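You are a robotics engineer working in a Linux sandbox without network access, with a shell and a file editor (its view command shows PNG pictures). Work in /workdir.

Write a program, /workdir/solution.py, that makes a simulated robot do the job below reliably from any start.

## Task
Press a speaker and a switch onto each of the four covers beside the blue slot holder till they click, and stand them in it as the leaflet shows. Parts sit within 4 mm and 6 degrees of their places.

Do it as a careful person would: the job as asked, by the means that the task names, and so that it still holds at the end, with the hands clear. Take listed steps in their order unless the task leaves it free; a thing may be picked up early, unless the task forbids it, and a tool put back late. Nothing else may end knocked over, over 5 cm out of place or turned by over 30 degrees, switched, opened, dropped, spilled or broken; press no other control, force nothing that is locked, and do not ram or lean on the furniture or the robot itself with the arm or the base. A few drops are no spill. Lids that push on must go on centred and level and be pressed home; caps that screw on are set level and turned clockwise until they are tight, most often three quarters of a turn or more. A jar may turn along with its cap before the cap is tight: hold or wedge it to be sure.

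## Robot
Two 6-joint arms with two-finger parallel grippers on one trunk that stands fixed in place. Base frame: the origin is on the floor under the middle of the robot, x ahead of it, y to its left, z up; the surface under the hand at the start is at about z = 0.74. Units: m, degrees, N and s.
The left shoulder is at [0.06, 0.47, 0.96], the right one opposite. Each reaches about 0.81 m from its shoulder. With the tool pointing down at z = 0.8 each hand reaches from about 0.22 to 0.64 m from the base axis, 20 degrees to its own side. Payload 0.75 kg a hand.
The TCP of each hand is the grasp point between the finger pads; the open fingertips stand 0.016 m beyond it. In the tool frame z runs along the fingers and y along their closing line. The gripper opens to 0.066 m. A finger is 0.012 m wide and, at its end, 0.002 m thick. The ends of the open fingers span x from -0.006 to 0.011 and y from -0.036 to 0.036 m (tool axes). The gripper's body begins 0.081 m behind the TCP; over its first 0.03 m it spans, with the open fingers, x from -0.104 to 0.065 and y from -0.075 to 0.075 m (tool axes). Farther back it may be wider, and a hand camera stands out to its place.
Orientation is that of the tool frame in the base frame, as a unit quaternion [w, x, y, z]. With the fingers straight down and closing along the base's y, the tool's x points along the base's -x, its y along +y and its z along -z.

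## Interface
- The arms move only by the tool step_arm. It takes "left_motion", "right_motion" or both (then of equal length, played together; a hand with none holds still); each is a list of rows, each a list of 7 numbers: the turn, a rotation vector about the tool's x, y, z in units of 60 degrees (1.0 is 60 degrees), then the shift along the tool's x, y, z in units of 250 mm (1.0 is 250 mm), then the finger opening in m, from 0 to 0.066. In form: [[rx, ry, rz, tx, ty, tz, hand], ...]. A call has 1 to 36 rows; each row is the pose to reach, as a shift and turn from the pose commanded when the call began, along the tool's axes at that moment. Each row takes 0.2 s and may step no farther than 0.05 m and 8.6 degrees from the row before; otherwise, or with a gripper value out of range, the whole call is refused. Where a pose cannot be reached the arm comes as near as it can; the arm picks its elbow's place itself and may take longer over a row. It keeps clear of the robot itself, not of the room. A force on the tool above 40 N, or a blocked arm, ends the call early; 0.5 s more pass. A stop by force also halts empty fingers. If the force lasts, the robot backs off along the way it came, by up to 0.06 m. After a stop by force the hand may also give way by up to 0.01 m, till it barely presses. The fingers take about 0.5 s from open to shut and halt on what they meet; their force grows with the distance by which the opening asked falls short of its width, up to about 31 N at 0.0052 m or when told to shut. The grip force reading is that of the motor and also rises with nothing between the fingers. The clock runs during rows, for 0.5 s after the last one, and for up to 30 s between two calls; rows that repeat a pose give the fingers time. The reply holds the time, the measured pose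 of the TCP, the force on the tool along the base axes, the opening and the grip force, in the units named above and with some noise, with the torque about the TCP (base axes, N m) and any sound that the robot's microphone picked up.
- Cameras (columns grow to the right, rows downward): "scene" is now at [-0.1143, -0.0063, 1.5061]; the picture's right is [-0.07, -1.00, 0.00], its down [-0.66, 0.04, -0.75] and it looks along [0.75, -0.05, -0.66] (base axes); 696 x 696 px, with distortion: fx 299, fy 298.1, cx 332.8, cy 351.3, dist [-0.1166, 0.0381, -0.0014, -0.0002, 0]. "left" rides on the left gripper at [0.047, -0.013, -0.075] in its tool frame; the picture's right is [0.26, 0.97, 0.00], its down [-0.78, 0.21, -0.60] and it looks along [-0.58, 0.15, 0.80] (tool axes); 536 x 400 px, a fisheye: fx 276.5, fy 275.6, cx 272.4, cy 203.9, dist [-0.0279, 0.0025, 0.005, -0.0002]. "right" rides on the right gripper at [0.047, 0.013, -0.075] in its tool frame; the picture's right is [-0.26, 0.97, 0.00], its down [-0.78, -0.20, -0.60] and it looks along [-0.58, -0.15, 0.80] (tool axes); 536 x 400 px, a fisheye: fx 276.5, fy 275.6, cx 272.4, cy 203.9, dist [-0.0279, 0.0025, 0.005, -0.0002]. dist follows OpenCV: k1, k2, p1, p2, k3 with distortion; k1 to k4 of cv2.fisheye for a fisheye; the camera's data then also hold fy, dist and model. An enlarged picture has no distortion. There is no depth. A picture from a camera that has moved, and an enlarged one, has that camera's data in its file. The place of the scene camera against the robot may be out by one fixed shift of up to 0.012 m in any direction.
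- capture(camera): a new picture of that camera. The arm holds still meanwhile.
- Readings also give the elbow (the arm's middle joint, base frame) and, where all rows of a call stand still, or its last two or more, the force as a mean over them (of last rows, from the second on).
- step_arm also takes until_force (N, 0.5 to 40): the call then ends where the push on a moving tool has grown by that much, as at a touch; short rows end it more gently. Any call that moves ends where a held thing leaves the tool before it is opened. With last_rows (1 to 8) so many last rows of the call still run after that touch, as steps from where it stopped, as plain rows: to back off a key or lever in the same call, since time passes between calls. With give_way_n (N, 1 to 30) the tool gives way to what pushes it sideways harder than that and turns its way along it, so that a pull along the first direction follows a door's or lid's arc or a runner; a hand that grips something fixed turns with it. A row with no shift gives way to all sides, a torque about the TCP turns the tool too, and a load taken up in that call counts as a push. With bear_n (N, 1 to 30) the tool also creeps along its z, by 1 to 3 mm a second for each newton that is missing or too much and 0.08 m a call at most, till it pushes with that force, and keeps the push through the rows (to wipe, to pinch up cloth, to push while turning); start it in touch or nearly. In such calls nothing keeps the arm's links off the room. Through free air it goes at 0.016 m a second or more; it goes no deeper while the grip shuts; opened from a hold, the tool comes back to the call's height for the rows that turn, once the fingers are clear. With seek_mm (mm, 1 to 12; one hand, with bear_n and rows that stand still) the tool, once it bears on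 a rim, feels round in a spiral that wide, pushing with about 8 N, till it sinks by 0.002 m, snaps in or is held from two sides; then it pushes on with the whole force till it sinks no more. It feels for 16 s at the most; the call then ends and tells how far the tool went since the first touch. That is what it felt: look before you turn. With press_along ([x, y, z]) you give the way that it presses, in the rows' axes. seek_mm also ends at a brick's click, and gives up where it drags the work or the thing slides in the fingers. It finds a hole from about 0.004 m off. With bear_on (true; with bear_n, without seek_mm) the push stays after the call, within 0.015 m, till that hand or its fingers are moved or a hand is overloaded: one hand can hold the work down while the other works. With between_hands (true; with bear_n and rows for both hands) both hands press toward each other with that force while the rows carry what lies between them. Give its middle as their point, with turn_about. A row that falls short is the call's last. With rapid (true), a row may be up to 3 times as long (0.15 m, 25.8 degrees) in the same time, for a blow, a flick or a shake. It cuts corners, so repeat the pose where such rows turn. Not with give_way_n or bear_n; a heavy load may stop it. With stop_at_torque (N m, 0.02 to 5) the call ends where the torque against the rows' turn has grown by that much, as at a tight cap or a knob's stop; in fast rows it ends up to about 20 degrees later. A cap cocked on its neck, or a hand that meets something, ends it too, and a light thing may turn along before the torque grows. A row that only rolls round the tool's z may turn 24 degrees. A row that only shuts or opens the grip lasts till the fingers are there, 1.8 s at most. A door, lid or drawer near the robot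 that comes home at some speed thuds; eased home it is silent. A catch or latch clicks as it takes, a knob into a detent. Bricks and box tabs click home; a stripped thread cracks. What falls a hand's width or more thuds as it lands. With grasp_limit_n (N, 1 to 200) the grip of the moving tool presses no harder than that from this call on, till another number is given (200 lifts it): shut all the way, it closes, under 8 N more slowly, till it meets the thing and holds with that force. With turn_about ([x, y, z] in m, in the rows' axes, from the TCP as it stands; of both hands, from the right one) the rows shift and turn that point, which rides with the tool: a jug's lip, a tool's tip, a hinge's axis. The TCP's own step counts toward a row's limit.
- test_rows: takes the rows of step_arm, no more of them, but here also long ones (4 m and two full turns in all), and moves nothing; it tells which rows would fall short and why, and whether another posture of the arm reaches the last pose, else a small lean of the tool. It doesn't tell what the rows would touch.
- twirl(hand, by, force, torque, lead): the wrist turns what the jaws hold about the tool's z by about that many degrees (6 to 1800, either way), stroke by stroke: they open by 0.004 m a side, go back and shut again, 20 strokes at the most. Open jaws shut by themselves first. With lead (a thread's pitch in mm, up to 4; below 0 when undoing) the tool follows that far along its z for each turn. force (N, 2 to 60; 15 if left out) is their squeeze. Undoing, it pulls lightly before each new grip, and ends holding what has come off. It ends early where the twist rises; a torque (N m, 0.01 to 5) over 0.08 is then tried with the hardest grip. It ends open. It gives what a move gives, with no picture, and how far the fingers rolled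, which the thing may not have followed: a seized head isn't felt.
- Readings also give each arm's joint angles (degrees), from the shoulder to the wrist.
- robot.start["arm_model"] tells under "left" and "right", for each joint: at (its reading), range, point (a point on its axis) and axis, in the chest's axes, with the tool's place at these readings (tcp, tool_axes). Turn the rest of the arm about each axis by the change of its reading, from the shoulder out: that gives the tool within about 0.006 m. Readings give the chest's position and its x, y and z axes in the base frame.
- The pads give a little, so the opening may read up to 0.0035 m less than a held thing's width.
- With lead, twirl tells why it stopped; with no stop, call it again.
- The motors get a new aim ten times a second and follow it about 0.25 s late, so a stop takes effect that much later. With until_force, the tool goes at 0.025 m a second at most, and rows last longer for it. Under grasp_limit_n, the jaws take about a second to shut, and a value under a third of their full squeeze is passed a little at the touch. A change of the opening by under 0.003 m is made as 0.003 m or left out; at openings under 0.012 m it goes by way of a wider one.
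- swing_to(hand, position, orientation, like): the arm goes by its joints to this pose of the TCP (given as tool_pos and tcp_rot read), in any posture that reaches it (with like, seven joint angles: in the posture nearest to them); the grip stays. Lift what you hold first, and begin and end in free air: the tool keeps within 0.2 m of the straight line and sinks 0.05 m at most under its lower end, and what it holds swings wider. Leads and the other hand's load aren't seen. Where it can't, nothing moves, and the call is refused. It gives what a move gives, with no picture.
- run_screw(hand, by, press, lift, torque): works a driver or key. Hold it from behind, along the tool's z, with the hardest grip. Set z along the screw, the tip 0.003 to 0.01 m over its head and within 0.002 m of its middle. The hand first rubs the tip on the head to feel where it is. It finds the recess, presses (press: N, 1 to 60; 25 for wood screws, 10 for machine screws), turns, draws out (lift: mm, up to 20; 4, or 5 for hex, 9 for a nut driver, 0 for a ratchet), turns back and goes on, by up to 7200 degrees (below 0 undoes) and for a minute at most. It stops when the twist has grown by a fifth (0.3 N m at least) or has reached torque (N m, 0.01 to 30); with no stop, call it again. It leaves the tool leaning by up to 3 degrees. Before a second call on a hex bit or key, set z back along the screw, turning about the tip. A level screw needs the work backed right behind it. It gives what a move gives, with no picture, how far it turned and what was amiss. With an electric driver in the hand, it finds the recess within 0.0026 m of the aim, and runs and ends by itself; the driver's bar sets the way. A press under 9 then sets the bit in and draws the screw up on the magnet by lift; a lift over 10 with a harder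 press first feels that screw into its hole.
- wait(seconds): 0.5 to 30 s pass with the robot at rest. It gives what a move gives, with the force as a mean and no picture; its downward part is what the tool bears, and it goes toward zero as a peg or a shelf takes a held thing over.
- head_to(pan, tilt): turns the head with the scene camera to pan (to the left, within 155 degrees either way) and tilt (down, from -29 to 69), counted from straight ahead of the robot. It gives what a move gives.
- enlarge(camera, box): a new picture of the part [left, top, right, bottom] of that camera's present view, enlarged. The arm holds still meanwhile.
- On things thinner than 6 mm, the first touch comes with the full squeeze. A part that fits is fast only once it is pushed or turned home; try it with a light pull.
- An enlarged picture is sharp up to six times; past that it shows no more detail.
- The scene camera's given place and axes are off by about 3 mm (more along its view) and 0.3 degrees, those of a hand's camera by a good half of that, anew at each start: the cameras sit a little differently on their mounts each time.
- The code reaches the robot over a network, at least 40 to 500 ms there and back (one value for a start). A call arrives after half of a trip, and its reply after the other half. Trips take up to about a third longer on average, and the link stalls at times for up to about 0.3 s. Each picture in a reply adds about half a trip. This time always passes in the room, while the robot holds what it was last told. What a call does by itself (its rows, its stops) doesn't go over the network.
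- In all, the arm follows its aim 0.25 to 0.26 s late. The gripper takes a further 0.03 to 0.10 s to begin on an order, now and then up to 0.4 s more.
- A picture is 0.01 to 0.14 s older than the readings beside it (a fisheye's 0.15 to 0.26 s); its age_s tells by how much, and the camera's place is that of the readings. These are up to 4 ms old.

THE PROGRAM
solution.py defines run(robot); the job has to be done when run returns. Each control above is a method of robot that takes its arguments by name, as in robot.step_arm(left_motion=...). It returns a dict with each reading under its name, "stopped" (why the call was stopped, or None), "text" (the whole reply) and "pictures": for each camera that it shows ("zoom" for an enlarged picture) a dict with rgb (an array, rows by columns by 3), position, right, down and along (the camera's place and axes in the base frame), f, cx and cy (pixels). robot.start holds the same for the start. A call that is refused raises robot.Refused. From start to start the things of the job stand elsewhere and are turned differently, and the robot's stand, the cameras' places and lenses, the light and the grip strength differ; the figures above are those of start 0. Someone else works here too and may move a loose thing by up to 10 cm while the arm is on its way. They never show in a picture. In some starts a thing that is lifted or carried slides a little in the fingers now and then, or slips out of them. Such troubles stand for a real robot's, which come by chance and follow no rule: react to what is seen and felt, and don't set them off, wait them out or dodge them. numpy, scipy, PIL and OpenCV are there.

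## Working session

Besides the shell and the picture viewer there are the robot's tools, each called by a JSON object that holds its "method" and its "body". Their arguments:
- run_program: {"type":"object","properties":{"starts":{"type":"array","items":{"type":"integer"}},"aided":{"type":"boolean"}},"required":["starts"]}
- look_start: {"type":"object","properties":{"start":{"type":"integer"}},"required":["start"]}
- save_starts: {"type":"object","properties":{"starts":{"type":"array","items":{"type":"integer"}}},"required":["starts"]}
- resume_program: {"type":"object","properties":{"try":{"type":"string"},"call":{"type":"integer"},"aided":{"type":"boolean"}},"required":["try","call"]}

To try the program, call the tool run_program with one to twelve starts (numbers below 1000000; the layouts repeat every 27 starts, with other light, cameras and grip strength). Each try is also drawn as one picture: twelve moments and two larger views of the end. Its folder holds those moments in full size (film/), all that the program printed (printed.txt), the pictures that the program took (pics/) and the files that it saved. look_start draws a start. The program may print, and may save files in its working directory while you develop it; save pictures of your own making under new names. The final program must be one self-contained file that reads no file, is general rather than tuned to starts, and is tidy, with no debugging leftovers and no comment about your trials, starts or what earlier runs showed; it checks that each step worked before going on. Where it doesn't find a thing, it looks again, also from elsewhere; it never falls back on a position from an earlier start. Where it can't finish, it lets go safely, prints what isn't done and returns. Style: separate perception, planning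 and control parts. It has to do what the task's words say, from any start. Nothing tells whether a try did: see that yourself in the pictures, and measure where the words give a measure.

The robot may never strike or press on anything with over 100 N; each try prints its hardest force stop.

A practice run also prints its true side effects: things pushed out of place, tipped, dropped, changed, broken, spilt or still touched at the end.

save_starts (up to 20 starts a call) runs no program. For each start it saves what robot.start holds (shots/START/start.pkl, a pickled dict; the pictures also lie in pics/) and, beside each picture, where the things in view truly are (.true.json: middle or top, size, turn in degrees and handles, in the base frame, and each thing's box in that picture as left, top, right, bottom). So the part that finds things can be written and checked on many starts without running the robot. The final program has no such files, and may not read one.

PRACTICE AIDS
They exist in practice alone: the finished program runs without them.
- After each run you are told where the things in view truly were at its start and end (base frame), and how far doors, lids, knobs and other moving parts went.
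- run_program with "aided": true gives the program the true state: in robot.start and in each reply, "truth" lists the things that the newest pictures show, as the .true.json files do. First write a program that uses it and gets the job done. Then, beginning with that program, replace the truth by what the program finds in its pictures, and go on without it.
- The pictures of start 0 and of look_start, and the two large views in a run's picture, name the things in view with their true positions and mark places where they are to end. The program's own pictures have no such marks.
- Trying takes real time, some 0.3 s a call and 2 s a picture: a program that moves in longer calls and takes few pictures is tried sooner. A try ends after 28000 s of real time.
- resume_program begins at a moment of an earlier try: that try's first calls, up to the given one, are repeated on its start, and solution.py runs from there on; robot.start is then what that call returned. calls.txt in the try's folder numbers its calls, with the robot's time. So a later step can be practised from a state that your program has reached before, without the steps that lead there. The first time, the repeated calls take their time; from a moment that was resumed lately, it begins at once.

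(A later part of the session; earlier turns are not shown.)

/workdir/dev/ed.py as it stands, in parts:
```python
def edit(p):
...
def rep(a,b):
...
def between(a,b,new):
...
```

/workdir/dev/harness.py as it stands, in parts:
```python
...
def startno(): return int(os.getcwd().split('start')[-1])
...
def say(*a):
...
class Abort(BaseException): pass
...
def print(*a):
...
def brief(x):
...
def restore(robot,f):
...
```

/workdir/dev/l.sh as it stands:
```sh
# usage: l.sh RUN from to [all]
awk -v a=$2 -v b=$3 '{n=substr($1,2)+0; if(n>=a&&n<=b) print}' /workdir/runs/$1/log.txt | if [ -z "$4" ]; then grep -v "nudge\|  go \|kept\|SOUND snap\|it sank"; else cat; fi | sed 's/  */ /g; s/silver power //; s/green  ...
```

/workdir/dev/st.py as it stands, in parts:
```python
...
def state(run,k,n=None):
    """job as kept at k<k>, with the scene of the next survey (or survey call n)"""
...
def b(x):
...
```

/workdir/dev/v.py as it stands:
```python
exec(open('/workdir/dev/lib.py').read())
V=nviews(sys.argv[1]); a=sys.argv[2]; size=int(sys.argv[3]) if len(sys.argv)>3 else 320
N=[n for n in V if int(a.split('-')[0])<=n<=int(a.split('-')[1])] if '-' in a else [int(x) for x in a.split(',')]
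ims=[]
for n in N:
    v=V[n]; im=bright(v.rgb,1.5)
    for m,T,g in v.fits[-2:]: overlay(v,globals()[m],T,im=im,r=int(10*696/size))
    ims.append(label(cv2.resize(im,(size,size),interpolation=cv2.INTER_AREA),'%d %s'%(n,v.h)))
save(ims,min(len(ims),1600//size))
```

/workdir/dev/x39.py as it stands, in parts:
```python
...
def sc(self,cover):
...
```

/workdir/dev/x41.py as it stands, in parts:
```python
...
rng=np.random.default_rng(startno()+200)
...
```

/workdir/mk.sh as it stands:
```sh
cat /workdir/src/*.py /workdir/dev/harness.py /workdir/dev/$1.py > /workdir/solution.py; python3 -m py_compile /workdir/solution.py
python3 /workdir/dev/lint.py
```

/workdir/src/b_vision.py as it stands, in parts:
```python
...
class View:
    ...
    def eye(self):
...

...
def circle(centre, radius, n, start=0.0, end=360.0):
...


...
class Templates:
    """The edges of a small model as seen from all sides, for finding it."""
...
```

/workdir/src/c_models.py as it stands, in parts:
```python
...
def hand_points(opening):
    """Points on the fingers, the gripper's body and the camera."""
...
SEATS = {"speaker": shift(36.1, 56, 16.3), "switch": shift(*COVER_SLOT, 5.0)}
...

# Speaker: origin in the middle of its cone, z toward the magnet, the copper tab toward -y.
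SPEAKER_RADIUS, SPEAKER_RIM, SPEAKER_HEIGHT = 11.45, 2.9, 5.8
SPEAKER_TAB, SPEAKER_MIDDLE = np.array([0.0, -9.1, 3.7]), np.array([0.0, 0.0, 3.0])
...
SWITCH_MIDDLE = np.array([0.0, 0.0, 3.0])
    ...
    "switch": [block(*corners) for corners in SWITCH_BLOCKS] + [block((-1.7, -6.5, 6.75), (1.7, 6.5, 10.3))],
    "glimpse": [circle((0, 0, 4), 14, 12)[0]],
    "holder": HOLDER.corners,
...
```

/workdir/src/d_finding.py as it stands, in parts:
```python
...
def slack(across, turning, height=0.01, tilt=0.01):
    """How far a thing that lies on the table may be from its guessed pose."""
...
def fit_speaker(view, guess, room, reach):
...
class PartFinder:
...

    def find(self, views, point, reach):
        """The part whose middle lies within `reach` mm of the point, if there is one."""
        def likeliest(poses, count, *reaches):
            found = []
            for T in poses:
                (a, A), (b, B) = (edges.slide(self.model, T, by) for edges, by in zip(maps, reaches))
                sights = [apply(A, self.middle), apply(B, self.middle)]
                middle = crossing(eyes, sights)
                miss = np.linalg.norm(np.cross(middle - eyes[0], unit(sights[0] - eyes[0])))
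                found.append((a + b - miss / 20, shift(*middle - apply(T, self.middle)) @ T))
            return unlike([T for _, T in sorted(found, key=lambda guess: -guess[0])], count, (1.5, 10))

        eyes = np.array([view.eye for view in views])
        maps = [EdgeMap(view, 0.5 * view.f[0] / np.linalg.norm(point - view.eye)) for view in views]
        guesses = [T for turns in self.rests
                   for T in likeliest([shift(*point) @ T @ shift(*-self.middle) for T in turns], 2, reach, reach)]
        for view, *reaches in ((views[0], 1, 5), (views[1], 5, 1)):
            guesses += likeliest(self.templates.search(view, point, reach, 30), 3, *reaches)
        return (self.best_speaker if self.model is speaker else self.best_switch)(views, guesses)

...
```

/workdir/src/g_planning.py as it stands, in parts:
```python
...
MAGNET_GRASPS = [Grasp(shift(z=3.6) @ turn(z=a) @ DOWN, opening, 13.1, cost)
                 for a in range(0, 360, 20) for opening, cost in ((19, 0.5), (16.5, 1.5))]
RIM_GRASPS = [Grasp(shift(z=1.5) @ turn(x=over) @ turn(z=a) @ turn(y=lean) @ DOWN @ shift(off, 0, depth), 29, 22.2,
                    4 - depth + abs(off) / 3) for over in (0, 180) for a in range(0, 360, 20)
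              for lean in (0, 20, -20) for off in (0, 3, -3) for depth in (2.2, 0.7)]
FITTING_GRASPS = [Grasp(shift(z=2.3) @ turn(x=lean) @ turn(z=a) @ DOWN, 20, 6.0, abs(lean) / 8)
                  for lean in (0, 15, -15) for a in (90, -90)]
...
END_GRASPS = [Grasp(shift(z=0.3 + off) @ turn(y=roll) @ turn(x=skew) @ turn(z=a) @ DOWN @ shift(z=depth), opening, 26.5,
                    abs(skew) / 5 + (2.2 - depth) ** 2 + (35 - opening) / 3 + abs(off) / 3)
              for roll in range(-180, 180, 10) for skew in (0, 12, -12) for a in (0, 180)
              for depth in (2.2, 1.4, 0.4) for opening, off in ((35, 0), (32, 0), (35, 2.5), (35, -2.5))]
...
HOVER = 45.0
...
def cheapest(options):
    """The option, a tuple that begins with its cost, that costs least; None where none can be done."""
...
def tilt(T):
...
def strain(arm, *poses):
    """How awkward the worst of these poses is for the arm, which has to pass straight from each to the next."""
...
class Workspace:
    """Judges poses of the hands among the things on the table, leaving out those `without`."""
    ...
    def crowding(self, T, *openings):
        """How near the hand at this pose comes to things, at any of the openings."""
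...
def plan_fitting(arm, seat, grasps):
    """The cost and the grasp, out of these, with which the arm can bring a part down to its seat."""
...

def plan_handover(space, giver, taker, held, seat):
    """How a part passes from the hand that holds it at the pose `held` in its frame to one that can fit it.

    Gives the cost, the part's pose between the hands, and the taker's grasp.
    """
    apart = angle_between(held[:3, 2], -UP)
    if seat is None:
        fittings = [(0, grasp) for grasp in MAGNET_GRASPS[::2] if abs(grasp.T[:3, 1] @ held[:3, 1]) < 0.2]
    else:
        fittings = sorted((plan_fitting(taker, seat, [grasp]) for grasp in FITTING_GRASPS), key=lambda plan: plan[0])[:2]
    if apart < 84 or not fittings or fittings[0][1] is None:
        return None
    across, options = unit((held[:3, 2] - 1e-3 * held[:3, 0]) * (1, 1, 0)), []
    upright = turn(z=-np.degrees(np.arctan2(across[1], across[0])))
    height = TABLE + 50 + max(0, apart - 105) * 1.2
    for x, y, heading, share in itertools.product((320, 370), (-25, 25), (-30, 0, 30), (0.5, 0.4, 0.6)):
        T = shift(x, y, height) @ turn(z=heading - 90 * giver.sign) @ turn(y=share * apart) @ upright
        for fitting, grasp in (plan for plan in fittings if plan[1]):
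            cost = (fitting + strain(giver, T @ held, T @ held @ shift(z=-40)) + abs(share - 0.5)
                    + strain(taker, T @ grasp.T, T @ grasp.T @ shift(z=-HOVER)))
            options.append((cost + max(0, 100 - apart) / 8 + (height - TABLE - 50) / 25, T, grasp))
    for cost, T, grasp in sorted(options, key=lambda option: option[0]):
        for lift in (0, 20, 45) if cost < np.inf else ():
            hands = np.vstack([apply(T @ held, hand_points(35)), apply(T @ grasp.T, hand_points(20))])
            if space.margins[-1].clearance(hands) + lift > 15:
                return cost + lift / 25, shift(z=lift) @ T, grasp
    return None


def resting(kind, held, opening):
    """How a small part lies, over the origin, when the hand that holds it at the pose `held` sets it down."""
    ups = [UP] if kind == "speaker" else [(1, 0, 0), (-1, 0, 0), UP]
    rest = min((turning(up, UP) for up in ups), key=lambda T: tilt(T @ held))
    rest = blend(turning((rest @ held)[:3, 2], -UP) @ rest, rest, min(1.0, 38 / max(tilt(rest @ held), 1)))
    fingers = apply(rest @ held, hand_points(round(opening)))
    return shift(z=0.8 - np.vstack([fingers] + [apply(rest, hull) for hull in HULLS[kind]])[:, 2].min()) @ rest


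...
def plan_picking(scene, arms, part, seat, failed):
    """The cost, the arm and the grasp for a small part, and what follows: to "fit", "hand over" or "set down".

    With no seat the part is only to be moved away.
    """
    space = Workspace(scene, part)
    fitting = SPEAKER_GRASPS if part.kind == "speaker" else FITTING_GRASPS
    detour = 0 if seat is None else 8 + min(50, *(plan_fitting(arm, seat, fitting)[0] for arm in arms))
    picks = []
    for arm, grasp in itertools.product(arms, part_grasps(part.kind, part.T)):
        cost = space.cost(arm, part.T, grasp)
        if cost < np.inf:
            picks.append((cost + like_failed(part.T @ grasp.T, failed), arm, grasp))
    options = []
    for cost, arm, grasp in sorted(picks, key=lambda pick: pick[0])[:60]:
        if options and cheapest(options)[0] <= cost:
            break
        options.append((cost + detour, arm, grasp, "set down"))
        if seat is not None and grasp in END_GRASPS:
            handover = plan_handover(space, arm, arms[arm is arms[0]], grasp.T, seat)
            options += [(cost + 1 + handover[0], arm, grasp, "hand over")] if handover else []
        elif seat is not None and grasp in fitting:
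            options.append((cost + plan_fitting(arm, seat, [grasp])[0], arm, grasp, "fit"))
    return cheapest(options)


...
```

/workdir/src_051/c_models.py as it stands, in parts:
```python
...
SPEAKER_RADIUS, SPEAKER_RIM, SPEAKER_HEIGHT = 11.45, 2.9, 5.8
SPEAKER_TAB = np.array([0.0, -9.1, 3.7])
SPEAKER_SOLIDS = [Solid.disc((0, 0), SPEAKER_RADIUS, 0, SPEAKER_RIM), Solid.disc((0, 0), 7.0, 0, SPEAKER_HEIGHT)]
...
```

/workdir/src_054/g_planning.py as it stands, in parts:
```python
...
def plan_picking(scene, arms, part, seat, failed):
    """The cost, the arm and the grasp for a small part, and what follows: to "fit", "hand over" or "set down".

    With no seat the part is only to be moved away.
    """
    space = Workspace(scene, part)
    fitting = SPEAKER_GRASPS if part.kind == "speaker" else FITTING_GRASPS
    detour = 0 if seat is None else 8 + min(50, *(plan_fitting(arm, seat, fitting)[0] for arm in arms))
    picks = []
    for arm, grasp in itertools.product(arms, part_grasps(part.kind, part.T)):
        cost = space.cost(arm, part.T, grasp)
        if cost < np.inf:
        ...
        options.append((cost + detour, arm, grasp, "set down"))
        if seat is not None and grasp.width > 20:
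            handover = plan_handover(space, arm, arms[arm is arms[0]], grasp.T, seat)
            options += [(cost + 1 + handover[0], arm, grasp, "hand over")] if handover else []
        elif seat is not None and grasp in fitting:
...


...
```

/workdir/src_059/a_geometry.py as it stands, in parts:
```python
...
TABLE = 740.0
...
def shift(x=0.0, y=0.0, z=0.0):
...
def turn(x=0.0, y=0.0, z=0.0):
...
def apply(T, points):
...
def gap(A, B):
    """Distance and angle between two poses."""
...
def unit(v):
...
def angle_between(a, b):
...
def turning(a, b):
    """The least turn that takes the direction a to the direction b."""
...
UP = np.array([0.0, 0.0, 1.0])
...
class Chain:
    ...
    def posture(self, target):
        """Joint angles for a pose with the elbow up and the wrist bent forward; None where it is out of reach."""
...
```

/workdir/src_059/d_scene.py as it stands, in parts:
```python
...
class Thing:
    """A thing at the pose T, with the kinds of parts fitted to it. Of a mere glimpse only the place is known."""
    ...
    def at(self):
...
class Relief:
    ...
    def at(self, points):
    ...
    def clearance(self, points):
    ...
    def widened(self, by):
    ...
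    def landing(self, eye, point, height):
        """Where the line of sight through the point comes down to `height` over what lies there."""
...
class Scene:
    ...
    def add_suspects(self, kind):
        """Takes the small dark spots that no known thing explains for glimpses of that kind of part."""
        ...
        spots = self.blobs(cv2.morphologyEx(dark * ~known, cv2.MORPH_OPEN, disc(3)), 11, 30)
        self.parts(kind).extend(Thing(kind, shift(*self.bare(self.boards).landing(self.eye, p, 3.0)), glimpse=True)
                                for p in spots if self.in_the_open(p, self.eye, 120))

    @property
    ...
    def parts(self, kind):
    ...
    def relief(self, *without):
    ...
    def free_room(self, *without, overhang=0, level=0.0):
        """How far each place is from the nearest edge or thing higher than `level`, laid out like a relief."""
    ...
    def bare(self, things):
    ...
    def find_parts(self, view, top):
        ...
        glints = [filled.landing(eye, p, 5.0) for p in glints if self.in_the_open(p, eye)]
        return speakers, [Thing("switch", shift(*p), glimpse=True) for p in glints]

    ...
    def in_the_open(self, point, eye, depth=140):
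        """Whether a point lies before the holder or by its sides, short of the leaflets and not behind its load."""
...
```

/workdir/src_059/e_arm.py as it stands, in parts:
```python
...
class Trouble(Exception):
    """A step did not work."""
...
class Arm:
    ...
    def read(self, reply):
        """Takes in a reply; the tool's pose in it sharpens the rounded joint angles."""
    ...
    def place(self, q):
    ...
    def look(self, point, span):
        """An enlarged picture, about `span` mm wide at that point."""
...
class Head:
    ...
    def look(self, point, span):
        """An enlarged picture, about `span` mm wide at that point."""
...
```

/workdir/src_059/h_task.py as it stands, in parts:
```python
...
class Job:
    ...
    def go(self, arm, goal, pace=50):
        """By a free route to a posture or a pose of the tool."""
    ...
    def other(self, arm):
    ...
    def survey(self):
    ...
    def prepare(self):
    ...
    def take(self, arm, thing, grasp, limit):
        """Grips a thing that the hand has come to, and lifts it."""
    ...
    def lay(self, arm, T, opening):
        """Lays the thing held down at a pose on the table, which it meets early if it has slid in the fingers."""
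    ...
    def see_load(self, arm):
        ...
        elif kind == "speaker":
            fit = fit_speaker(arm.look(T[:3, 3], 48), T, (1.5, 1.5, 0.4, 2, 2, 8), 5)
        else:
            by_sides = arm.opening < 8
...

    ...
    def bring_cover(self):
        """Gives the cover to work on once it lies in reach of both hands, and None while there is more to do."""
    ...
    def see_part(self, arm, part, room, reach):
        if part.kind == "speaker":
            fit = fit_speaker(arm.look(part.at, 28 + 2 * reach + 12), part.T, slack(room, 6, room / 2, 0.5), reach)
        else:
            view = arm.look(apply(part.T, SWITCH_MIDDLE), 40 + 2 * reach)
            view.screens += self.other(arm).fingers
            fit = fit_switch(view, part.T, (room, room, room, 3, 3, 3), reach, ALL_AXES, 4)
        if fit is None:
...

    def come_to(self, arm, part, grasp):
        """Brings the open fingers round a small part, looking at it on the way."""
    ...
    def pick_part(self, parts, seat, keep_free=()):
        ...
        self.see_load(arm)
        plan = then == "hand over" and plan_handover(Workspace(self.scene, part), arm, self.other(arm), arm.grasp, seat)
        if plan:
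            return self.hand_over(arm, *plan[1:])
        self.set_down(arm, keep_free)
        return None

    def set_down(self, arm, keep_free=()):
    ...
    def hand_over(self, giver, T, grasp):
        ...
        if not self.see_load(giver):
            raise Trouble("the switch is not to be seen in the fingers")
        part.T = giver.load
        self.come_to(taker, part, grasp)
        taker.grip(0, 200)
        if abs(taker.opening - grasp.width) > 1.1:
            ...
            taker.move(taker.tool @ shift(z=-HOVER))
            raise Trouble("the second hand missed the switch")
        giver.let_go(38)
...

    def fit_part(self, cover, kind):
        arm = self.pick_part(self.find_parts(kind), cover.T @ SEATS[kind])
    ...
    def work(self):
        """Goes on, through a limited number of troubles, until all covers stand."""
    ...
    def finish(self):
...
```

```bash
cd /workdir; grep -n "def turning" -A8 src/a_geometry.py; cat > /tmp/e.py <<'EOF'
exec(open('/workdir/dev/ed.py').read())
edit('src/g_planning.py')
between('''def plan_handover(''','''def resting(''','''def takings(taker, kind, held, seat):
    """The costs and grasps with which a second hand can take a part that is held at the pose `held` in its frame."""
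    if kind == "speaker":
        return [(0, grasp) for grasp in MAGNET_GRASPS[::2] if abs(grasp.T[:3, 1] @ held[:3, 1]) < 0.2]
    plans = [plan_fitting(taker, seat, [grasp]) for grasp in FITTING_GRASPS]
    return sorted((plan for plan in plans if plan[1]), key=lambda plan: plan[0])[:2]


def plan_handover(space, giver, taker, kind, held, seat):
    """How a part that is held the wrong way up for its seat passes to the other hand.

    Gives the cost, the part's pose between the hands, and the taker's grasp.
    """
    apart = angle_between(held[:3, 2], -UP)
    if apart < 84:
        return None
    across, grasps, options = (held[:3, 2] - held[:3, 0] / 1000)[:2], takings(taker, kind, held, seat), []
    upright = turn(z=-np.degrees(np.arctan2(across[1], across[0])))
    height = TABLE + 50 + max(0, apart - 105) * 1.2
    for x, y, heading, share in itertools.product((320, 370), (-25, 25), (-30, 0, 30), (0.5, 0.4, 0.6)):
        T = shift(x, y, height) @ turn(z=heading - 90 * giver.sign) @ turn(y=share * apart) @ upright
        for fitting, grasp in grasps:
            cost = (fitting + strain(giver, T @ held, T @ held @ shift(z=-40)) + abs(share - 0.5)
                    + strain(taker, T @ grasp.T, T @ grasp.T @ shift(z=-HOVER)))
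            options.append((cost + max(0, 100 - apart) / 8 + (height - TABLE - 50) / 25, T, grasp))
    for cost, T, grasp in sorted(options, key=lambda option: option[0]):
        for lift in (0, 20, 45) if cost < np.inf else ():
            hands = np.vstack([apply(T @ held, hand_points(35)), apply(T @ grasp.T, hand_points(20))])
            if space.margins[-1].clearance(hands) + lift > 15:
                return cost + lift / 25, shift(z=lift) @ T, grasp
    return None


''')
rep('''    ups = [UP] if kind == "speaker" else [(1, 0, 0), (-1, 0, 0), UP]
    rest = min((turning(up, UP) for up in ups), key=lambda T: tilt(T @ held))
''','''    rests = [turn(y=roll) for roll in ((0, 180) if kind == "speaker" else (-90, 90, 0))]
    rest = min(rests, key=lambda T: tilt(T @ held))
''')
rep('''        if seat is not None and grasp in END_GRASPS:
            handover = plan_handover(space, arm, arms[arm is arms[0]], grasp.T, seat)
''','''        if seat is not None and grasp.width > 20:
            handover = plan_handover(space, arm, arms[arm is arms[0]], part.kind, grasp.T, seat)
''')
edit('src/h_task.py')
rep('''            fit = fit_speaker(arm.look(T[:3, 3], 48), T, (1.5, 1.5, 0.4, 2, 2, 8), 5)
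''','''            room = (1.5, 1.5, 0.4, 2, 2, 8) if arm.opening < 18 else (1.5, 1.5, 1, 6, 6, 8)
            fit = fit_speaker(arm.look(T[:3, 3], 48), T, room, 5)
''')
rep('''        plan = then == "hand over" and plan_handover(Workspace(self.scene, part), arm, self.other(arm), arm.grasp, seat)
        if plan:
            return self.hand_over(arm, *plan[1:])
        self.set_down(arm, keep_free)
''','''        space = Workspace(self.scene, part)
        if then == "hand over" and (plan := plan_handover(space, arm, self.other(arm), part.kind, arm.grasp, seat)):
            arm = self.hand_over(arm, *plan[1:])
            if part.kind == "switch":
                return arm
        self.set_down(arm, keep_free)
''')
rep('''            raise Trouble("the switch is not to be seen in the fingers")
        part.T = giver.load
        self.come_to(taker, part, grasp)
''','''            raise Trouble(f"the {part.kind} is not to be seen in the fingers")
        part.T = giver.load
        if part.kind == "speaker":
            grasp = self.see_tab(taker, part, grasp)
        self.come_to(taker, part, grasp)
''')
rep('''"the second hand missed the switch")''','''f"the second hand missed the {part.kind}")''')
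rep('''    def fit_part(self, cover, kind):''','''    def see_tab(self, arm, speaker_held, grasp):
        """Looks which way round a speaker lies in the other hand; gives the grasp that then takes the hand's place."""
        T = speaker_held.T @ grasp.T
        self.go(arm, T @ shift(z=-HOVER))
        self.see_part(arm, speaker_held, 6, 14)
        return min(MAGNET_GRASPS[::2], key=lambda grasp: gap(speaker_held.T @ grasp.T, T)[1])

    def fit_part(self, cover, kind):''')
rep('''        if part.kind == "speaker":
            fit = fit_speaker(arm.look(part.at, 28 + 2 * reach + 12), part.T, slack(room, 6, room / 2, 0.5), reach)
        else:
            view = arm.look(apply(part.T, SWITCH_MIDDLE), 40 + 2 * reach)
            view.screens += self.other(arm).fingers
            fit''','''        view = arm.look(apply(part.T, PART_MIDDLE), 40 + 2 * reach)
        view.screens += self.other(arm).fingers
        if part.kind == "speaker":
            fit = fit_speaker(view, part.T, slack(room, 6, room / 2, 2 if self.other(arm).held else 0.5), reach)
        else:
            fit''')
EOF
python3 /tmp/e.py; grep -n "SPEAKER_MIDDLE\|SWITCH_MIDDLE" src/*.py dev/harness.py | cut -c1-170
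```

```text
144:def turning(a, b):
145-    """The least turn that takes the direction a to the direction b."""
146-    return pose(rot(unit(np.cross(a, b)) * angle_between(a, b)))
147-
148-
149-UP = np.array([0.0, 0.0, 1.0])
150-ALL_AXES = np.eye(3)
151-DOWN = turn(y=180)
152-
src/c_models.py:124:SPEAKER_TAB, SPEAKER_MIDDLE = np.array([0.0, -9.1, 3.7]), np.array([0.0, 0.0, 3.0])
src/c_models.py:144:SWITCH_MIDDLE = np.array([0.0, 0.0, 3.0])
src/d_finding.py:196:                   for axis in axes for guess in spun(best.T, angles, axis, SWITCH_MIDDLE)]
src/d_finding.py:254:            self.model, self.middle, self.rests = speaker, SPEAKER_MIDDLE, [[np.eye(4)], [turn(x=180)]]
src/d_finding.py:256:            self.model, self.middle = switch, SWITCH_MIDDLE
src/g_planning.py:176:        tool = viewpoint(arm, apply(T, SWITCH_MIDDLE), 150, yaw_of(T) + side + skew, lean, 20)
src/h_task.py:134:            fit = fit_switch(arm.look(apply(T, SWITCH_MIDDLE), 50), T, room, 7, axes, 24)
src/h_task.py:331:        point = part.at + (SPEAKER_MIDDLE if part.kind == "speaker" else 0)
src/h_task.py:360:                view = arm.look(apply(part.T, SWITCH_MIDDLE), 50)
dev/harness.py:84:    say('   find',s.model.__name__,views[0].call,views[1].call,float(f.share),f.hits,apply(f.T,SWITCH_MIDDLE)-p,'z',f.T[:3,2],'yaw %d tilt %d'%(yaw_of(f
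```

```bash
cd /workdir; cat > /tmp/e.py <<'EOF'
exec(open('/workdir/dev/ed.py').read())
edit('src/c_models.py')
rep('SPEAKER_TAB, SPEAKER_MIDDLE = np.array([0.0, -9.1, 3.7]), np.array([0.0, 0.0, 3.0])','SPEAKER_TAB = np.array([0.0, -9.1, 3.7])')
rep('SWITCH_MIDDLE = np.array([0.0, 0.0, 3.0])\n','')
rep('''# Speaker: origin in the middle''','''PART_MIDDLE = np.array([0.0, 0.0, 3.0])

# Speaker: origin in the middle''')
rep('"glimpse": [circle((0, 0, 4), 14, 12)[0]]','"glimpse": [circle((0, 0, 7), 14, 12)[0]]')
edit('src/d_finding.py')
between('''        if kind == "speaker":
            self.model, self.middle''','''    def find(self''','''        if kind == "speaker":
            self.model, self.rests = speaker, [[np.eye(4)], [turn(x=180)]]
        else:
            self.model = switch
            self.rests = [[turn(z=a) @ turn(y=roll) for a in range(0, 360, 7)] for roll in (90, -90, 0)]
        self.templates = Templates(self.model, PART_MIDDLE)

''')
s=s.replace('self.middle','PART_MIDDLE').replace('SWITCH_MIDDLE','PART_MIDDLE'); open(path,'w').write(s)
edit('src/g_planning.py'); s=s.replace('SWITCH_MIDDLE','PART_MIDDLE'); open(path,'w').write(s)
edit('src/h_task.py')
rep('part.at + (SPEAKER_MIDDLE if part.kind == "speaker" else 0)','apply(part.T, PART_MIDDLE)')
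s=s.replace('SWITCH_MIDDLE','PART_MIDDLE'); open(path,'w').write(s)
edit('src/d_scene.py')
rep('''        return speakers, [Thing("switch", shift(*p), glimpse=True) for p in glints]''','''        return speakers, [Thing("switch", shift(*p - PART_MIDDLE), glimpse=True) for p in glints]''')
rep('''        self.parts(kind).extend(Thing(kind, shift(*self.bare(self.boards).landing(self.eye, p, 3.0)), glimpse=True)
                                for p in spots if self.in_the_open(p, self.eye, 120))
''','''        spots = [self.bare(self.boards).landing(self.eye, p, 4.0) for p in spots if self.in_the_open(p, self.eye, 120)]
        self.parts(kind).extend(Thing(kind, shift(*p - PART_MIDDLE), glimpse=True) for p in spots)
''')
EOF
python3 /tmp/e.py; sed -i 's/SWITCH_MIDDLE/PART_MIDDLE/g; s/SPEAKER_MIDDLE/PART_MIDDLE/g' dev/harness.py dev/t6*.py dev/v.py dev/lib.py dev/x4*.py dev/x39.py
cat > dev/x42.py <<'EOF'
LIMIT.update(troubles=5,time=700,set_downs=6)
import glob as _glob, re as _re
def experiment(robot):
    t=NOW[0]=robot.start['time']
    found=[(abs(float(m[1])-t),d,m[0]) for d in ['/workdir/runs/'+r for r in open('/workdir/dev/from').read().split() if r.endswith('start%d'%startno())] for m in _re.findall(r'\[(\d+) (\d+)s\] kept k\d+ advance',open(d+'/log.txt').read())]
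    _,d,n=min(found); job,what=restore(robot,d.split('/')[-1]+'/k'+n); say('RESUMED',d,n)
    goal=job.standing+1; adv=Job.advance
    def advance(s):
        if s.standing>=goal or (os.path.exists('/workdir/dev/short') and not s.missing): raise Abort('stood')
        adv(s)
    Job.advance=advance
    job.work(); job.finish()
EOF
echo "059_start33 054_start23" > dev/from
cat > /tmp/t.py <<'EOF'
exec(open('/workdir/dev/st.py').read())
job=state('059_start33',775,779); sc=job.scene; L,R=job.arms
sc.add_suspects('speaker'); print(b(sc.speakers)); part=sc.speakers[0]; part.glimpse=False
seat=sc.covers[0].T@SEATS['speaker']
for T in (shift(264,107,745.8)@turn(x=180),shift(295.5,123.3,746)@turning(UP,unit(np.array([.55,.05,-.84])))@shift(z=-3),shift(400,100,745.8)@turn(x=180)):
    part.T=T; t=time.time(); plan=plan_picking(sc,job.arms,part,seat,[]); print(b(plan),time.time()-t)
    _,arm,g,then=plan; o=job.other(arm); h=plan_handover(Workspace(sc,part),arm,o,'speaker',g.T,seat); print(b(h),arm.posture(h[1]@g.T),o.posture(h[1]@h[2].T))
    print(b(resting('speaker',g.T,30)),b(resting('speaker',h[2].T,30)))
for g in END_GRASPS[::517]: print(resting('switch',g.T,35)[2])
EOF
python3 /tmp/t.py; sh mk.sh x42 | grep -v "no attr"; touch dev/short
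```

```text
(speaker<[261.5 107.9 741. ] 0>)
(8.73 left G(w22.2 o29 t159 c1.8) hand over) 2.1767513751983643
(3.06 <[370. -25. 856.] 11> G(w13.1 o19 t0 c0.5)) [  44.57   43.18  100.4   116.02   57.21 -151.84] [ 37.14  39.76 110.09 116.24  61.89 -53.56]
<[0.  0.  6.6] -180> <[0.  0.  0.8] 0>
(8.13 left G(w22.2 o29 t159 c3.3) hand over) 0.4143233299255371
(3.06 <[370. -25. 856.] -90> G(w13.1 o19 t0 c0.5)) [  44.42   43.03  100.67  115.94   57.35 -151.92] [ 37.14  39.76 110.09 116.24  61.89 -53.56]
<[0.  0.  6.6] 180> <[0.  0.  0.8] 0>
(6.93 left G(w22.2 o29 t159 c1.8) hand over) 1.1297900676727295
(3.06 <[370. -25. 856.] -90> G(w13.1 o19 t0 c0.5)) [  44.57   43.18  100.4   116.02   57.21 -151.84] [ 37.14  39.76 110.09 116.24  61.89 -53.56]
<[0.  0.  6.6] 180> <[0.  0.  0.8] 0>
[ 0.62  0.   -0.79  9.96]
[-1.    0.    0.    4.56]
[-0.06 -0.02  1.    5.52]
[ 0.   -0.    1.   10.77]
[ 1.   -0.    0.    6.91]
[ 0.74  0.14 -0.66  9.75]
```

```bash
cd /workdir; rm -f dev/short; grep -n "kept k77" runs/059_start33/log.txt; sed -n '220,222p' runs/059_start33/calls.txt
```

```text
218:[775 1599s] kept k775 advance
222:[779 1603s] kept k779 fit_part
220 441.5 s step_arm
221 443.9 s step_arm
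222 446.2 s step_arm
```

```bash
cd /workdir; sed -n '773,777p' runs/059_start33/calls.txt
```

```text
773 1595.1 s step_arm
774 1596.5 s step_arm
775 1598.6 s step_arm
776 1602.0 s step_arm
777 1603.3 s swing_to
```

{"method": "resume_program", "body": {"try": "runs/059_start33", "call": 775}}

```text
start 33: the program ran to its end; ended at 1990 s after 181 calls; force stops 0; side effects: none; picture: runs/060_start33/film.png
truly, at the start (base frame, m): bare safe cover middle [0.344, -0.006, 0.749], turned -93.0 degrees; bare safe cover middle [0.332, -0.153, 0.749], turned -88.0 degrees; bare safe cover middle [0.541, -0.026, 0.749], turned -129.0 degrees; bare safe cover middle [0.563, -0.238, 0.749], turned 68.0 degrees; green safe speaker middle [0.36, 0.219, 0.756], turned -85.0 degrees; silver power switch middle [0.299, 0.205, 0.749], turned 175.0 degrees; green safe speaker middle [0.363, 0.183, 0.756], turned -85.0 degrees; silver power switch middle [0.252, 0.284, 0.743], turned -168.0 degrees; green safe speaker middle [0.366, 0.147, 0.756], turned -85.0 degrees; silver power switch middle [0.311, 0.096, 0.752], turned -81.0 degrees; green safe speaker middle [0.369, 0.111, 0.756], turned -85.0 degrees; silver power switch middle [0.258, 0.1, 0.743], turned 21.0 degrees; white parts board middle [0.342, 0.163, 0.747], turned -85.0 degrees; grey tray middle [0.365, 0.355, 0.751], turned -90.0 degrees; green circuit board middle [0.485, -0.417, 0.752], turned -90.0 degrees
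truly, at the end (base frame, m): bare safe cover middle [0.576, 0.161, 0.821], turned -90.0 degrees; bare safe cover middle [0.531, 0.16, 0.821], turned -90.0 degrees; bare safe cover middle [0.297, -0.011, 0.749], turned 0.0 degrees; bare safe cover middle [0.486, 0.162, 0.821], turned -90.0 degrees; green safe speaker middle [0.492, 0.126, 0.878], turned -90.0 degrees; silver power switch middle [0.486, 0.117, 0.813], turned -90.0 degrees; green safe speaker middle [0.332, 0.463, 0.743], turned -93.0 degrees; silver power switch middle [0.252, 0.284, 0.743], turned -168.0 degrees; green safe speaker middle [0.537, 0.124, 0.878], turned -91.0 degrees; green safe speaker middle [0.582, 0.125, 0.878], turned -90.0 degrees; grey tray middle [0.365, 0.355, 0.751], turned -90.0 degrees; white parts board middle [0.342, 0.162, 0.747], turned -85.0 degrees; green circuit board middle [0.485, -0.417, 0.752], turned -90.0 degrees; red door shell middle [0.485, -0.584, 0.748], turned -90.0 degrees; yellow cloth middle [0.402, 0.587, 0.756], its own corners [[0.371, 0.669, 0.741], [0.322, 0.581, 0.76], [0.366, 0.483, 0.741], [0.487, 0.593, 0.741]], 30% lying open; green test cell middle [0.565, 0.48, 0.765], turned -90.0 degrees
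```

```bash
cd /workdir; W=200 sh dev/l.sh 060_start33 790 1000 | head -90
```

```text
[790 1635s] settle right [ 0.2 -1.4 0.5] F [3.4 4.9 4.1]
[790 1635s] approach right 3 8 calls 2 err [ 0.4 -1.4 0.7] own [ 0.4 -1.4 0.7]
[791 1636s] grip right (54,) -> 54.20 sag [-0. 0.7 -0.1]
[793 1638s] fit 793 lying_cover 0.80 116 off [ 0.4 -1.5 -0.3 -0. 0.1 0. ]
[793 1638s] FIT_PART cover<[295.4 -11.5 739.7] 0> speaker
[809 1672s] EXAMINE speaker<[384. 93.6 745.7] -144>
[813 1681s] find speaker 811 813 0.00 0 NONE
[817 1692s] find speaker 815 817 0.00 0 NONE
[817 1692s] EXAMINE -> False cpu 7.4
[817 1692s] PRINT Trying again: no part can be picked.
[817 1692s] RECOVER
[819 1699s] grip left (49.9,) -> 49.90 sag [-0.1 0.1 -0.2]
[826 1708s] SURVEY 3 [] (cover<[294.2 -12.1 740. ] 0>) (board<[338.6 161.5 740. ] -84>) speakers switches [247. 283. 742.]
[826 1708s] plan_next_cover -> (bring cover<[294.2 -12.1 740. ] 0> <[294.2 -12.1 740. ] 0> None None) cpu 1.1
[826 1708s] FIT_PART cover<[294.2 -12.1 740. ] 0> speaker
[840 1741s] PRINT Trying again: no part can be picked.
[840 1741s] RECOVER
[842 1745s] grip left (65.9,) -> 65.90 sag [-0.3 0.1 -0.2]
[849 1753s] SURVEY 3 [] (cover<[294.2 -12.1 740. ] 0>) (board<[338.6 161.5 740. ] -84>) speakers switches [247. 283. 742.]
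[849 1753s] plan_next_cover -> (bring cover<[294.2 -12.1 740. ] 0> <[294.2 -12.1 740. ] 0> None None) cpu 1.0
[849 1753s] FIT_PART cover<[294.2 -12.1 740. ] 0> speaker
[863 1786s] EXAMINE speaker<[383.8 93.6 744.7] -144>
[867 1794s] find speaker 865 867 0.00 0 NONE
[871 1806s] find speaker 869 871 0.00 0 NONE
[871 1806s] EXAMINE -> False cpu 7.0
[871 1806s] PRINT Trying again: no part can be picked.
[871 1806s] RECOVER
[873 1812s] grip left (49.9,) -> 49.90 sag [-0.1 0. -0.2]
[880 1821s] SURVEY 3 [] (cover<[294.3 -12. 740. ] 0>) (board<[338.6 161.5 740. ] -84>) speakers switches [247. 283. 742.]
[880 1821s] plan_next_cover -> (bring cover<[294.3 -12. 740. ] 0> <[294.3 -12. 740. ] 0> None None) cpu 1.0
[880 1821s] FIT_PART cover<[294.3 -12. 740. ] 0> speaker
[894 1853s] EXAMINE speaker<[384.1 93.6 745.7] -140>
[898 1862s] find speaker 896 898 0.00 0 NONE
[902 1874s] find speaker 900 902 0.00 0 NONE
[902 1874s] EXAMINE -> False cpu 7.4
[902 1874s] PRINT Trying again: no part can be picked.
[902 1874s] RECOVER
[904 1881s] grip left (49.9,) -> 49.90 sag [-0.2 -0.2 -0.1]
[911 1890s] SURVEY 3 [] (cover<[294.2 -12.1 740. ] 0>) (board<[338.6 161.5 740. ] -84>) speakers switches [247. 283. 742.]
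[911 1890s] plan_next_cover -> (bring cover<[294.2 -12.1 740. ] 0> <[294.2 -12.1 740. ] 0> None None) cpu 1.0
[911 1890s] FIT_PART cover<[294.2 -12.1 740. ] 0> speaker
[925 1922s] EXAMINE speaker<[383.8 93.6 744.7] -148>
[929 1930s] find speaker 927 929 0.00 0 NONE
[933 1942s] find speaker 931 933 0.00 0 NONE
[933 1942s] EXAMINE -> False cpu 6.6
[933 1942s] PRINT Trying again: no part can be picked.
[933 1942s] RECOVER
[935 1948s] grip left (49.9,) -> 49.90 sag [ 0. -0.1 -0.1]
[942 1958s] SURVEY 3 [] (cover<[294.2 -12.1 740. ] 0>) (board<[338.6 161.5 740. ] -84>) speakers switches [247. 283. 742.]
[942 1958s] plan_next_cover -> (bring cover<[294.2 -12.1 740. ] 0> <[294.2 -12.1 740. ] 0> None None) cpu 0.8
[942 1958s] FIT_PART cover<[294.2 -12.1 740. ] 0> speaker
[956 1989s] PRINT Trying again: no part can be picked.
[956 1989s] PRINT ABORT troubles
[956 1989s] END cpu 70.49
```

```bash
cd /workdir; W=220 sh dev/l.sh 060_start33 775 790 all; python3 dev/v.py 060_start33 778,779,825,826,813 440
```

```text
[775 1601s] RESUMED /workdir/runs/059_start33 775
[775 1601s] kept k775 advance
[776 1606s] go left [325. 464. 960.] err [ 0.3 0. -0.1] [ 0.1 -0. -0.4] q [ 0. -14. 124. -0. 70. -0.]
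[779 1607s] SURVEY 3 [] (cover<[348.9 -23.6 740. ] 139>) (board<[338.6 161.5 740. ] -84>) speakers switches [247. 283. 742.]
[779 1607s] plan_next_cover -> (bring cover<[348.9 -23.6 740. ] 139> <[295. -10. 740.] 0> right G(w34.4 o54 t0 c0.0)) cpu 1.0
[779 1607s] TAKE_COVER right cover<[348.9 -23.6 740. ] 139> G(w34.4 o54 t0 c0.0)
[780 1614s] go right [328. -68. 825.] err [-0.4 0.2 -0.7] [-0. 0.1 -0.1] q [ 57. 36. 84. -2. 60. -84.]
[781 1616s] go right [328. -68. 785.] err [-0.2 1.3 -2.1] [-0.2 -0.1 0.1] q [ 57. 40. 84. -2. 54. -84.]
[782 1616s] fit 782 lying_cover 0.96 134 off [-0.1 -1.1 -0.2 -0. 0.1 0.1]
[783 1619s] go right [329. -67. 772.] err [ 0.6 -0.8 -1.4] [-0.1 0.1 -0. ] q [ 57. 41. 85. -2. 53. -84.]
[784 1621s] settle right [-0.5 -0.9 -0.8] F [-0.8 -0.8 -1.3]
[784 1621s] approach right 2.50 1.50 calls 2 err [-0.5 -0.9 -0.8] own 
[784 1621s] TAKE right cover<[349.7 -22.8 739.8] 140> G(w34.4 o54 t0 c0.0) 200
[785 1623s] grip right (0, 200) -> 34.20 sag [0.1 0.3 0.3]
[786 1625s] go right [329. -67. 805.] err [ 0.7 -0.8 -1. ] [ 0.1 -0.1 0.1] q [ 57. 38. 84. -2. 57. -84.]
[787 1625s] fit 787 raised 0.85 109 off [ 0.2 0.3 1. -0. 0.1 -0.1]
[787 1625s] LAY right <[295. -10. 740.] 0> 54
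[788 1630s] go right [282. 37. 804.] err [-1.2 1.1 -2.3] [-0.2 0. 0.2] q [67. 52. 57. -2. 70. 66.]
[789 1632s] go right [282. 37. 771.] err [ 0.2 -1.2 -2.4] [-0.3 0.1 0.1] q [67. 55. 59. -2. 66. 66.]
[790 1635s] settle right [ 0.2 -1.4 0.5] F [3.4 4.9 4.1]
[790 1635s] approach right 3 8 calls 2 err [ 0.4 -1.4 0.7] own [ 0.4 -1.4 0.7]
```

View /tmp/m.png

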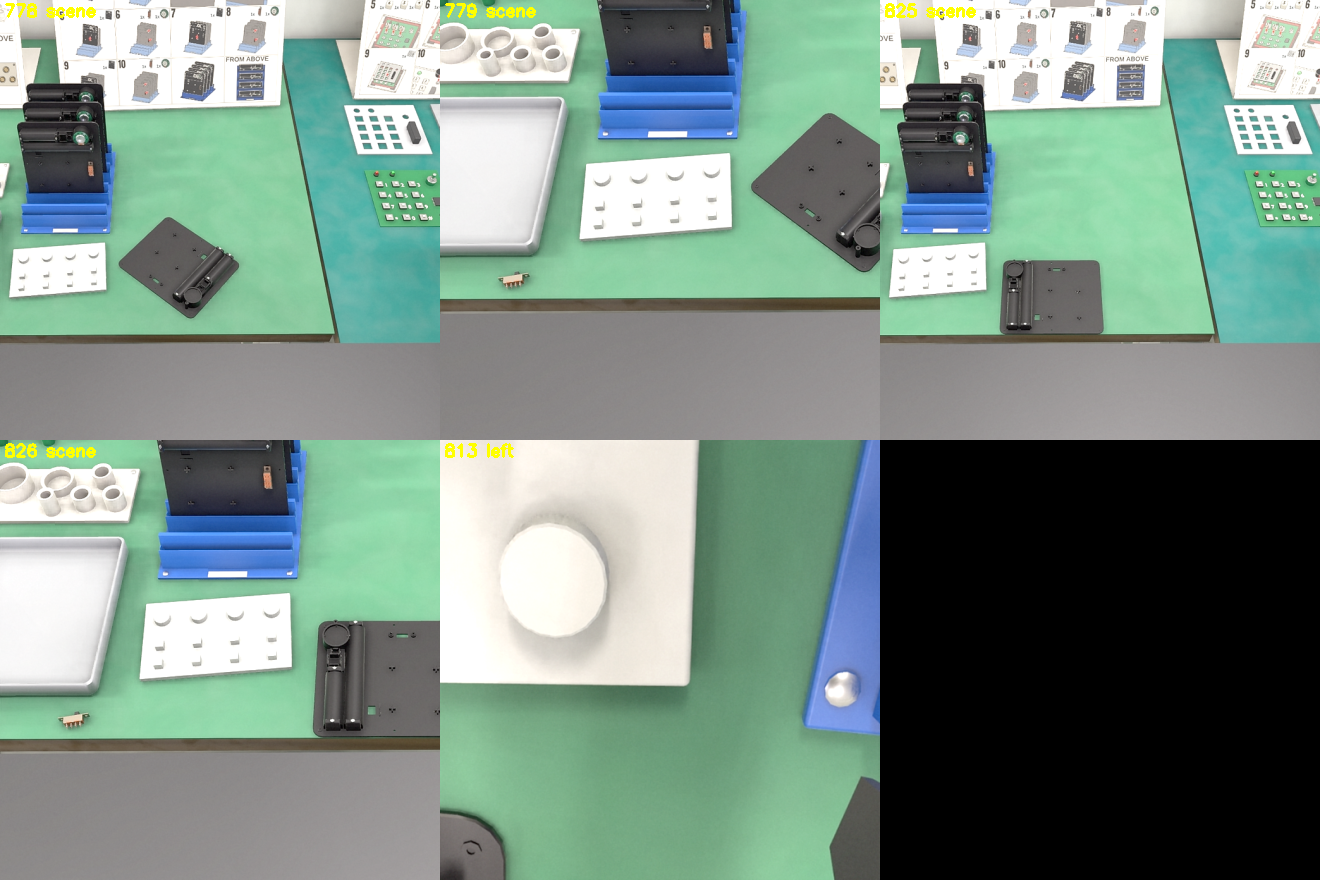

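```bash
cd /workdir; cat dev/x41.py | head -30; cat > dev/x43.py <<'EOF'
LIMIT.update(troubles=4,time=620,set_downs=5)
def experiment(robot):
    job=Job(robot); job.prepare(); L,R=job.arms; rng=np.random.default_rng(startno())
    cover=None
    while cover is None: job.survey(); cover=job.bring_cover()
    job.survey(); part=min(job.scene.speakers,key=lambda p:p.at[1]); space=Workspace(job.scene,part)
    rim=[g for g in RIM_GRASPS if g.T[2,2]>0.9 and g.T[2,2]<0.99 and g.cost<1.9]
    plans=[(plan_handover(space,R,L,'speaker',g.T,np.eye(4)),g) for g in rim if abs(g.T[1,1])>0.99]
    _,T,gL,gR=cheapest((p[0]+space.cost(L,part.T,p[2]),p[1],p[2],g) for p,g in plans if p)
    job.come_to(L,part,gL); job.take(L,part,gL,200)
    st=Job.see_tab; Job.see_tab=lambda s,a,p,g:g
    job.hand_over(L,T,gR); Job.see_tab=st
    board=job.scene.boards[0]; rel=job.scene.relief(part); opts=[]
    while len(opts)<1:
        p=apply(board.T,(rng.uniform(-110,110),rng.uniform(-70,60),0))
        if startno()%3==0: p=apply(board.T,(rng.uniform(-70,70),rng.choice((-47,47)),0))
        if not job.scene.free_room(level=np.inf).at(p)>25 or rel.widened(14).at(p)>7: continue
        for yaw in rng.permutation(range(0,360,30)):
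            P=shift(*p[:2],TABLE+rel.widened(12).at(p)+8)@turn(z=yaw)@turn(y=180)
            if strain(R,P@R.grasp,shift(z=45)@P@R.grasp)<4 and space.crowding(P@R.grasp,32)<np.inf: opts.append(P)
    job.lay(R,opts[0],31); say('XXX FLIPPED',brief(opts[0]))
    fp=Job.find_parts
    def find_parts(s,kind):
        if kind=='switch': raise Abort('fitted')
        good=[p for p in s.scene.speakers if not p.glimpse]; s.scene.speakers[:]=[p for p in s.scene.speakers if p.glimpse]; s.scene.switches+=good
        return fp(s,kind)
    Job.find_parts=find_parts
    job.work()
EOF
sh mk.sh x43 | grep -v "no attr"
```

```text
# every small part is dropped once somewhere on its way
LIMIT.update(troubles=13,time=2000,set_downs=9)
rng=np.random.default_rng(startno()+200)
_tk=Job.take; DONE=set()
def tk(self,arm,thing,grasp,limit):
    key=(self.standing,thing.kind)
    if thing.kind!='cover' and key not in DONE:
        DONE.add(key); skip=[rng.choice(3,p=(.25,.55,.2))]; fr=rng.uniform(.35,1)
        def when(s,path):
            if s.held.kind=='cover': return None
            if skip[0]<=0: return fr
            skip[0]-=1
        DROP[:]=[when]
    return _tk(self,arm,thing,grasp,limit)
Job.take=tk
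_rec=Job.recover
def rec(self):
    _rec(self); self.head.look(apply(self.holder,(60,-170,0)),450)
    t=self.left.robot.last['truth']
    for x in (t['things'] if isinstance(t,dict) else t):
        if 'centre' in x and ('speaker' in x['name'] or 'switch' in x['name']) and x['centre'][2]<.8: say('  LIES',x['name'],np.array(x['centre'])*1000,x.get('yaw'),x.get('tilt'))
Job.recover=rec
_work=Job.work
def experiment(robot): _run(robot)
```

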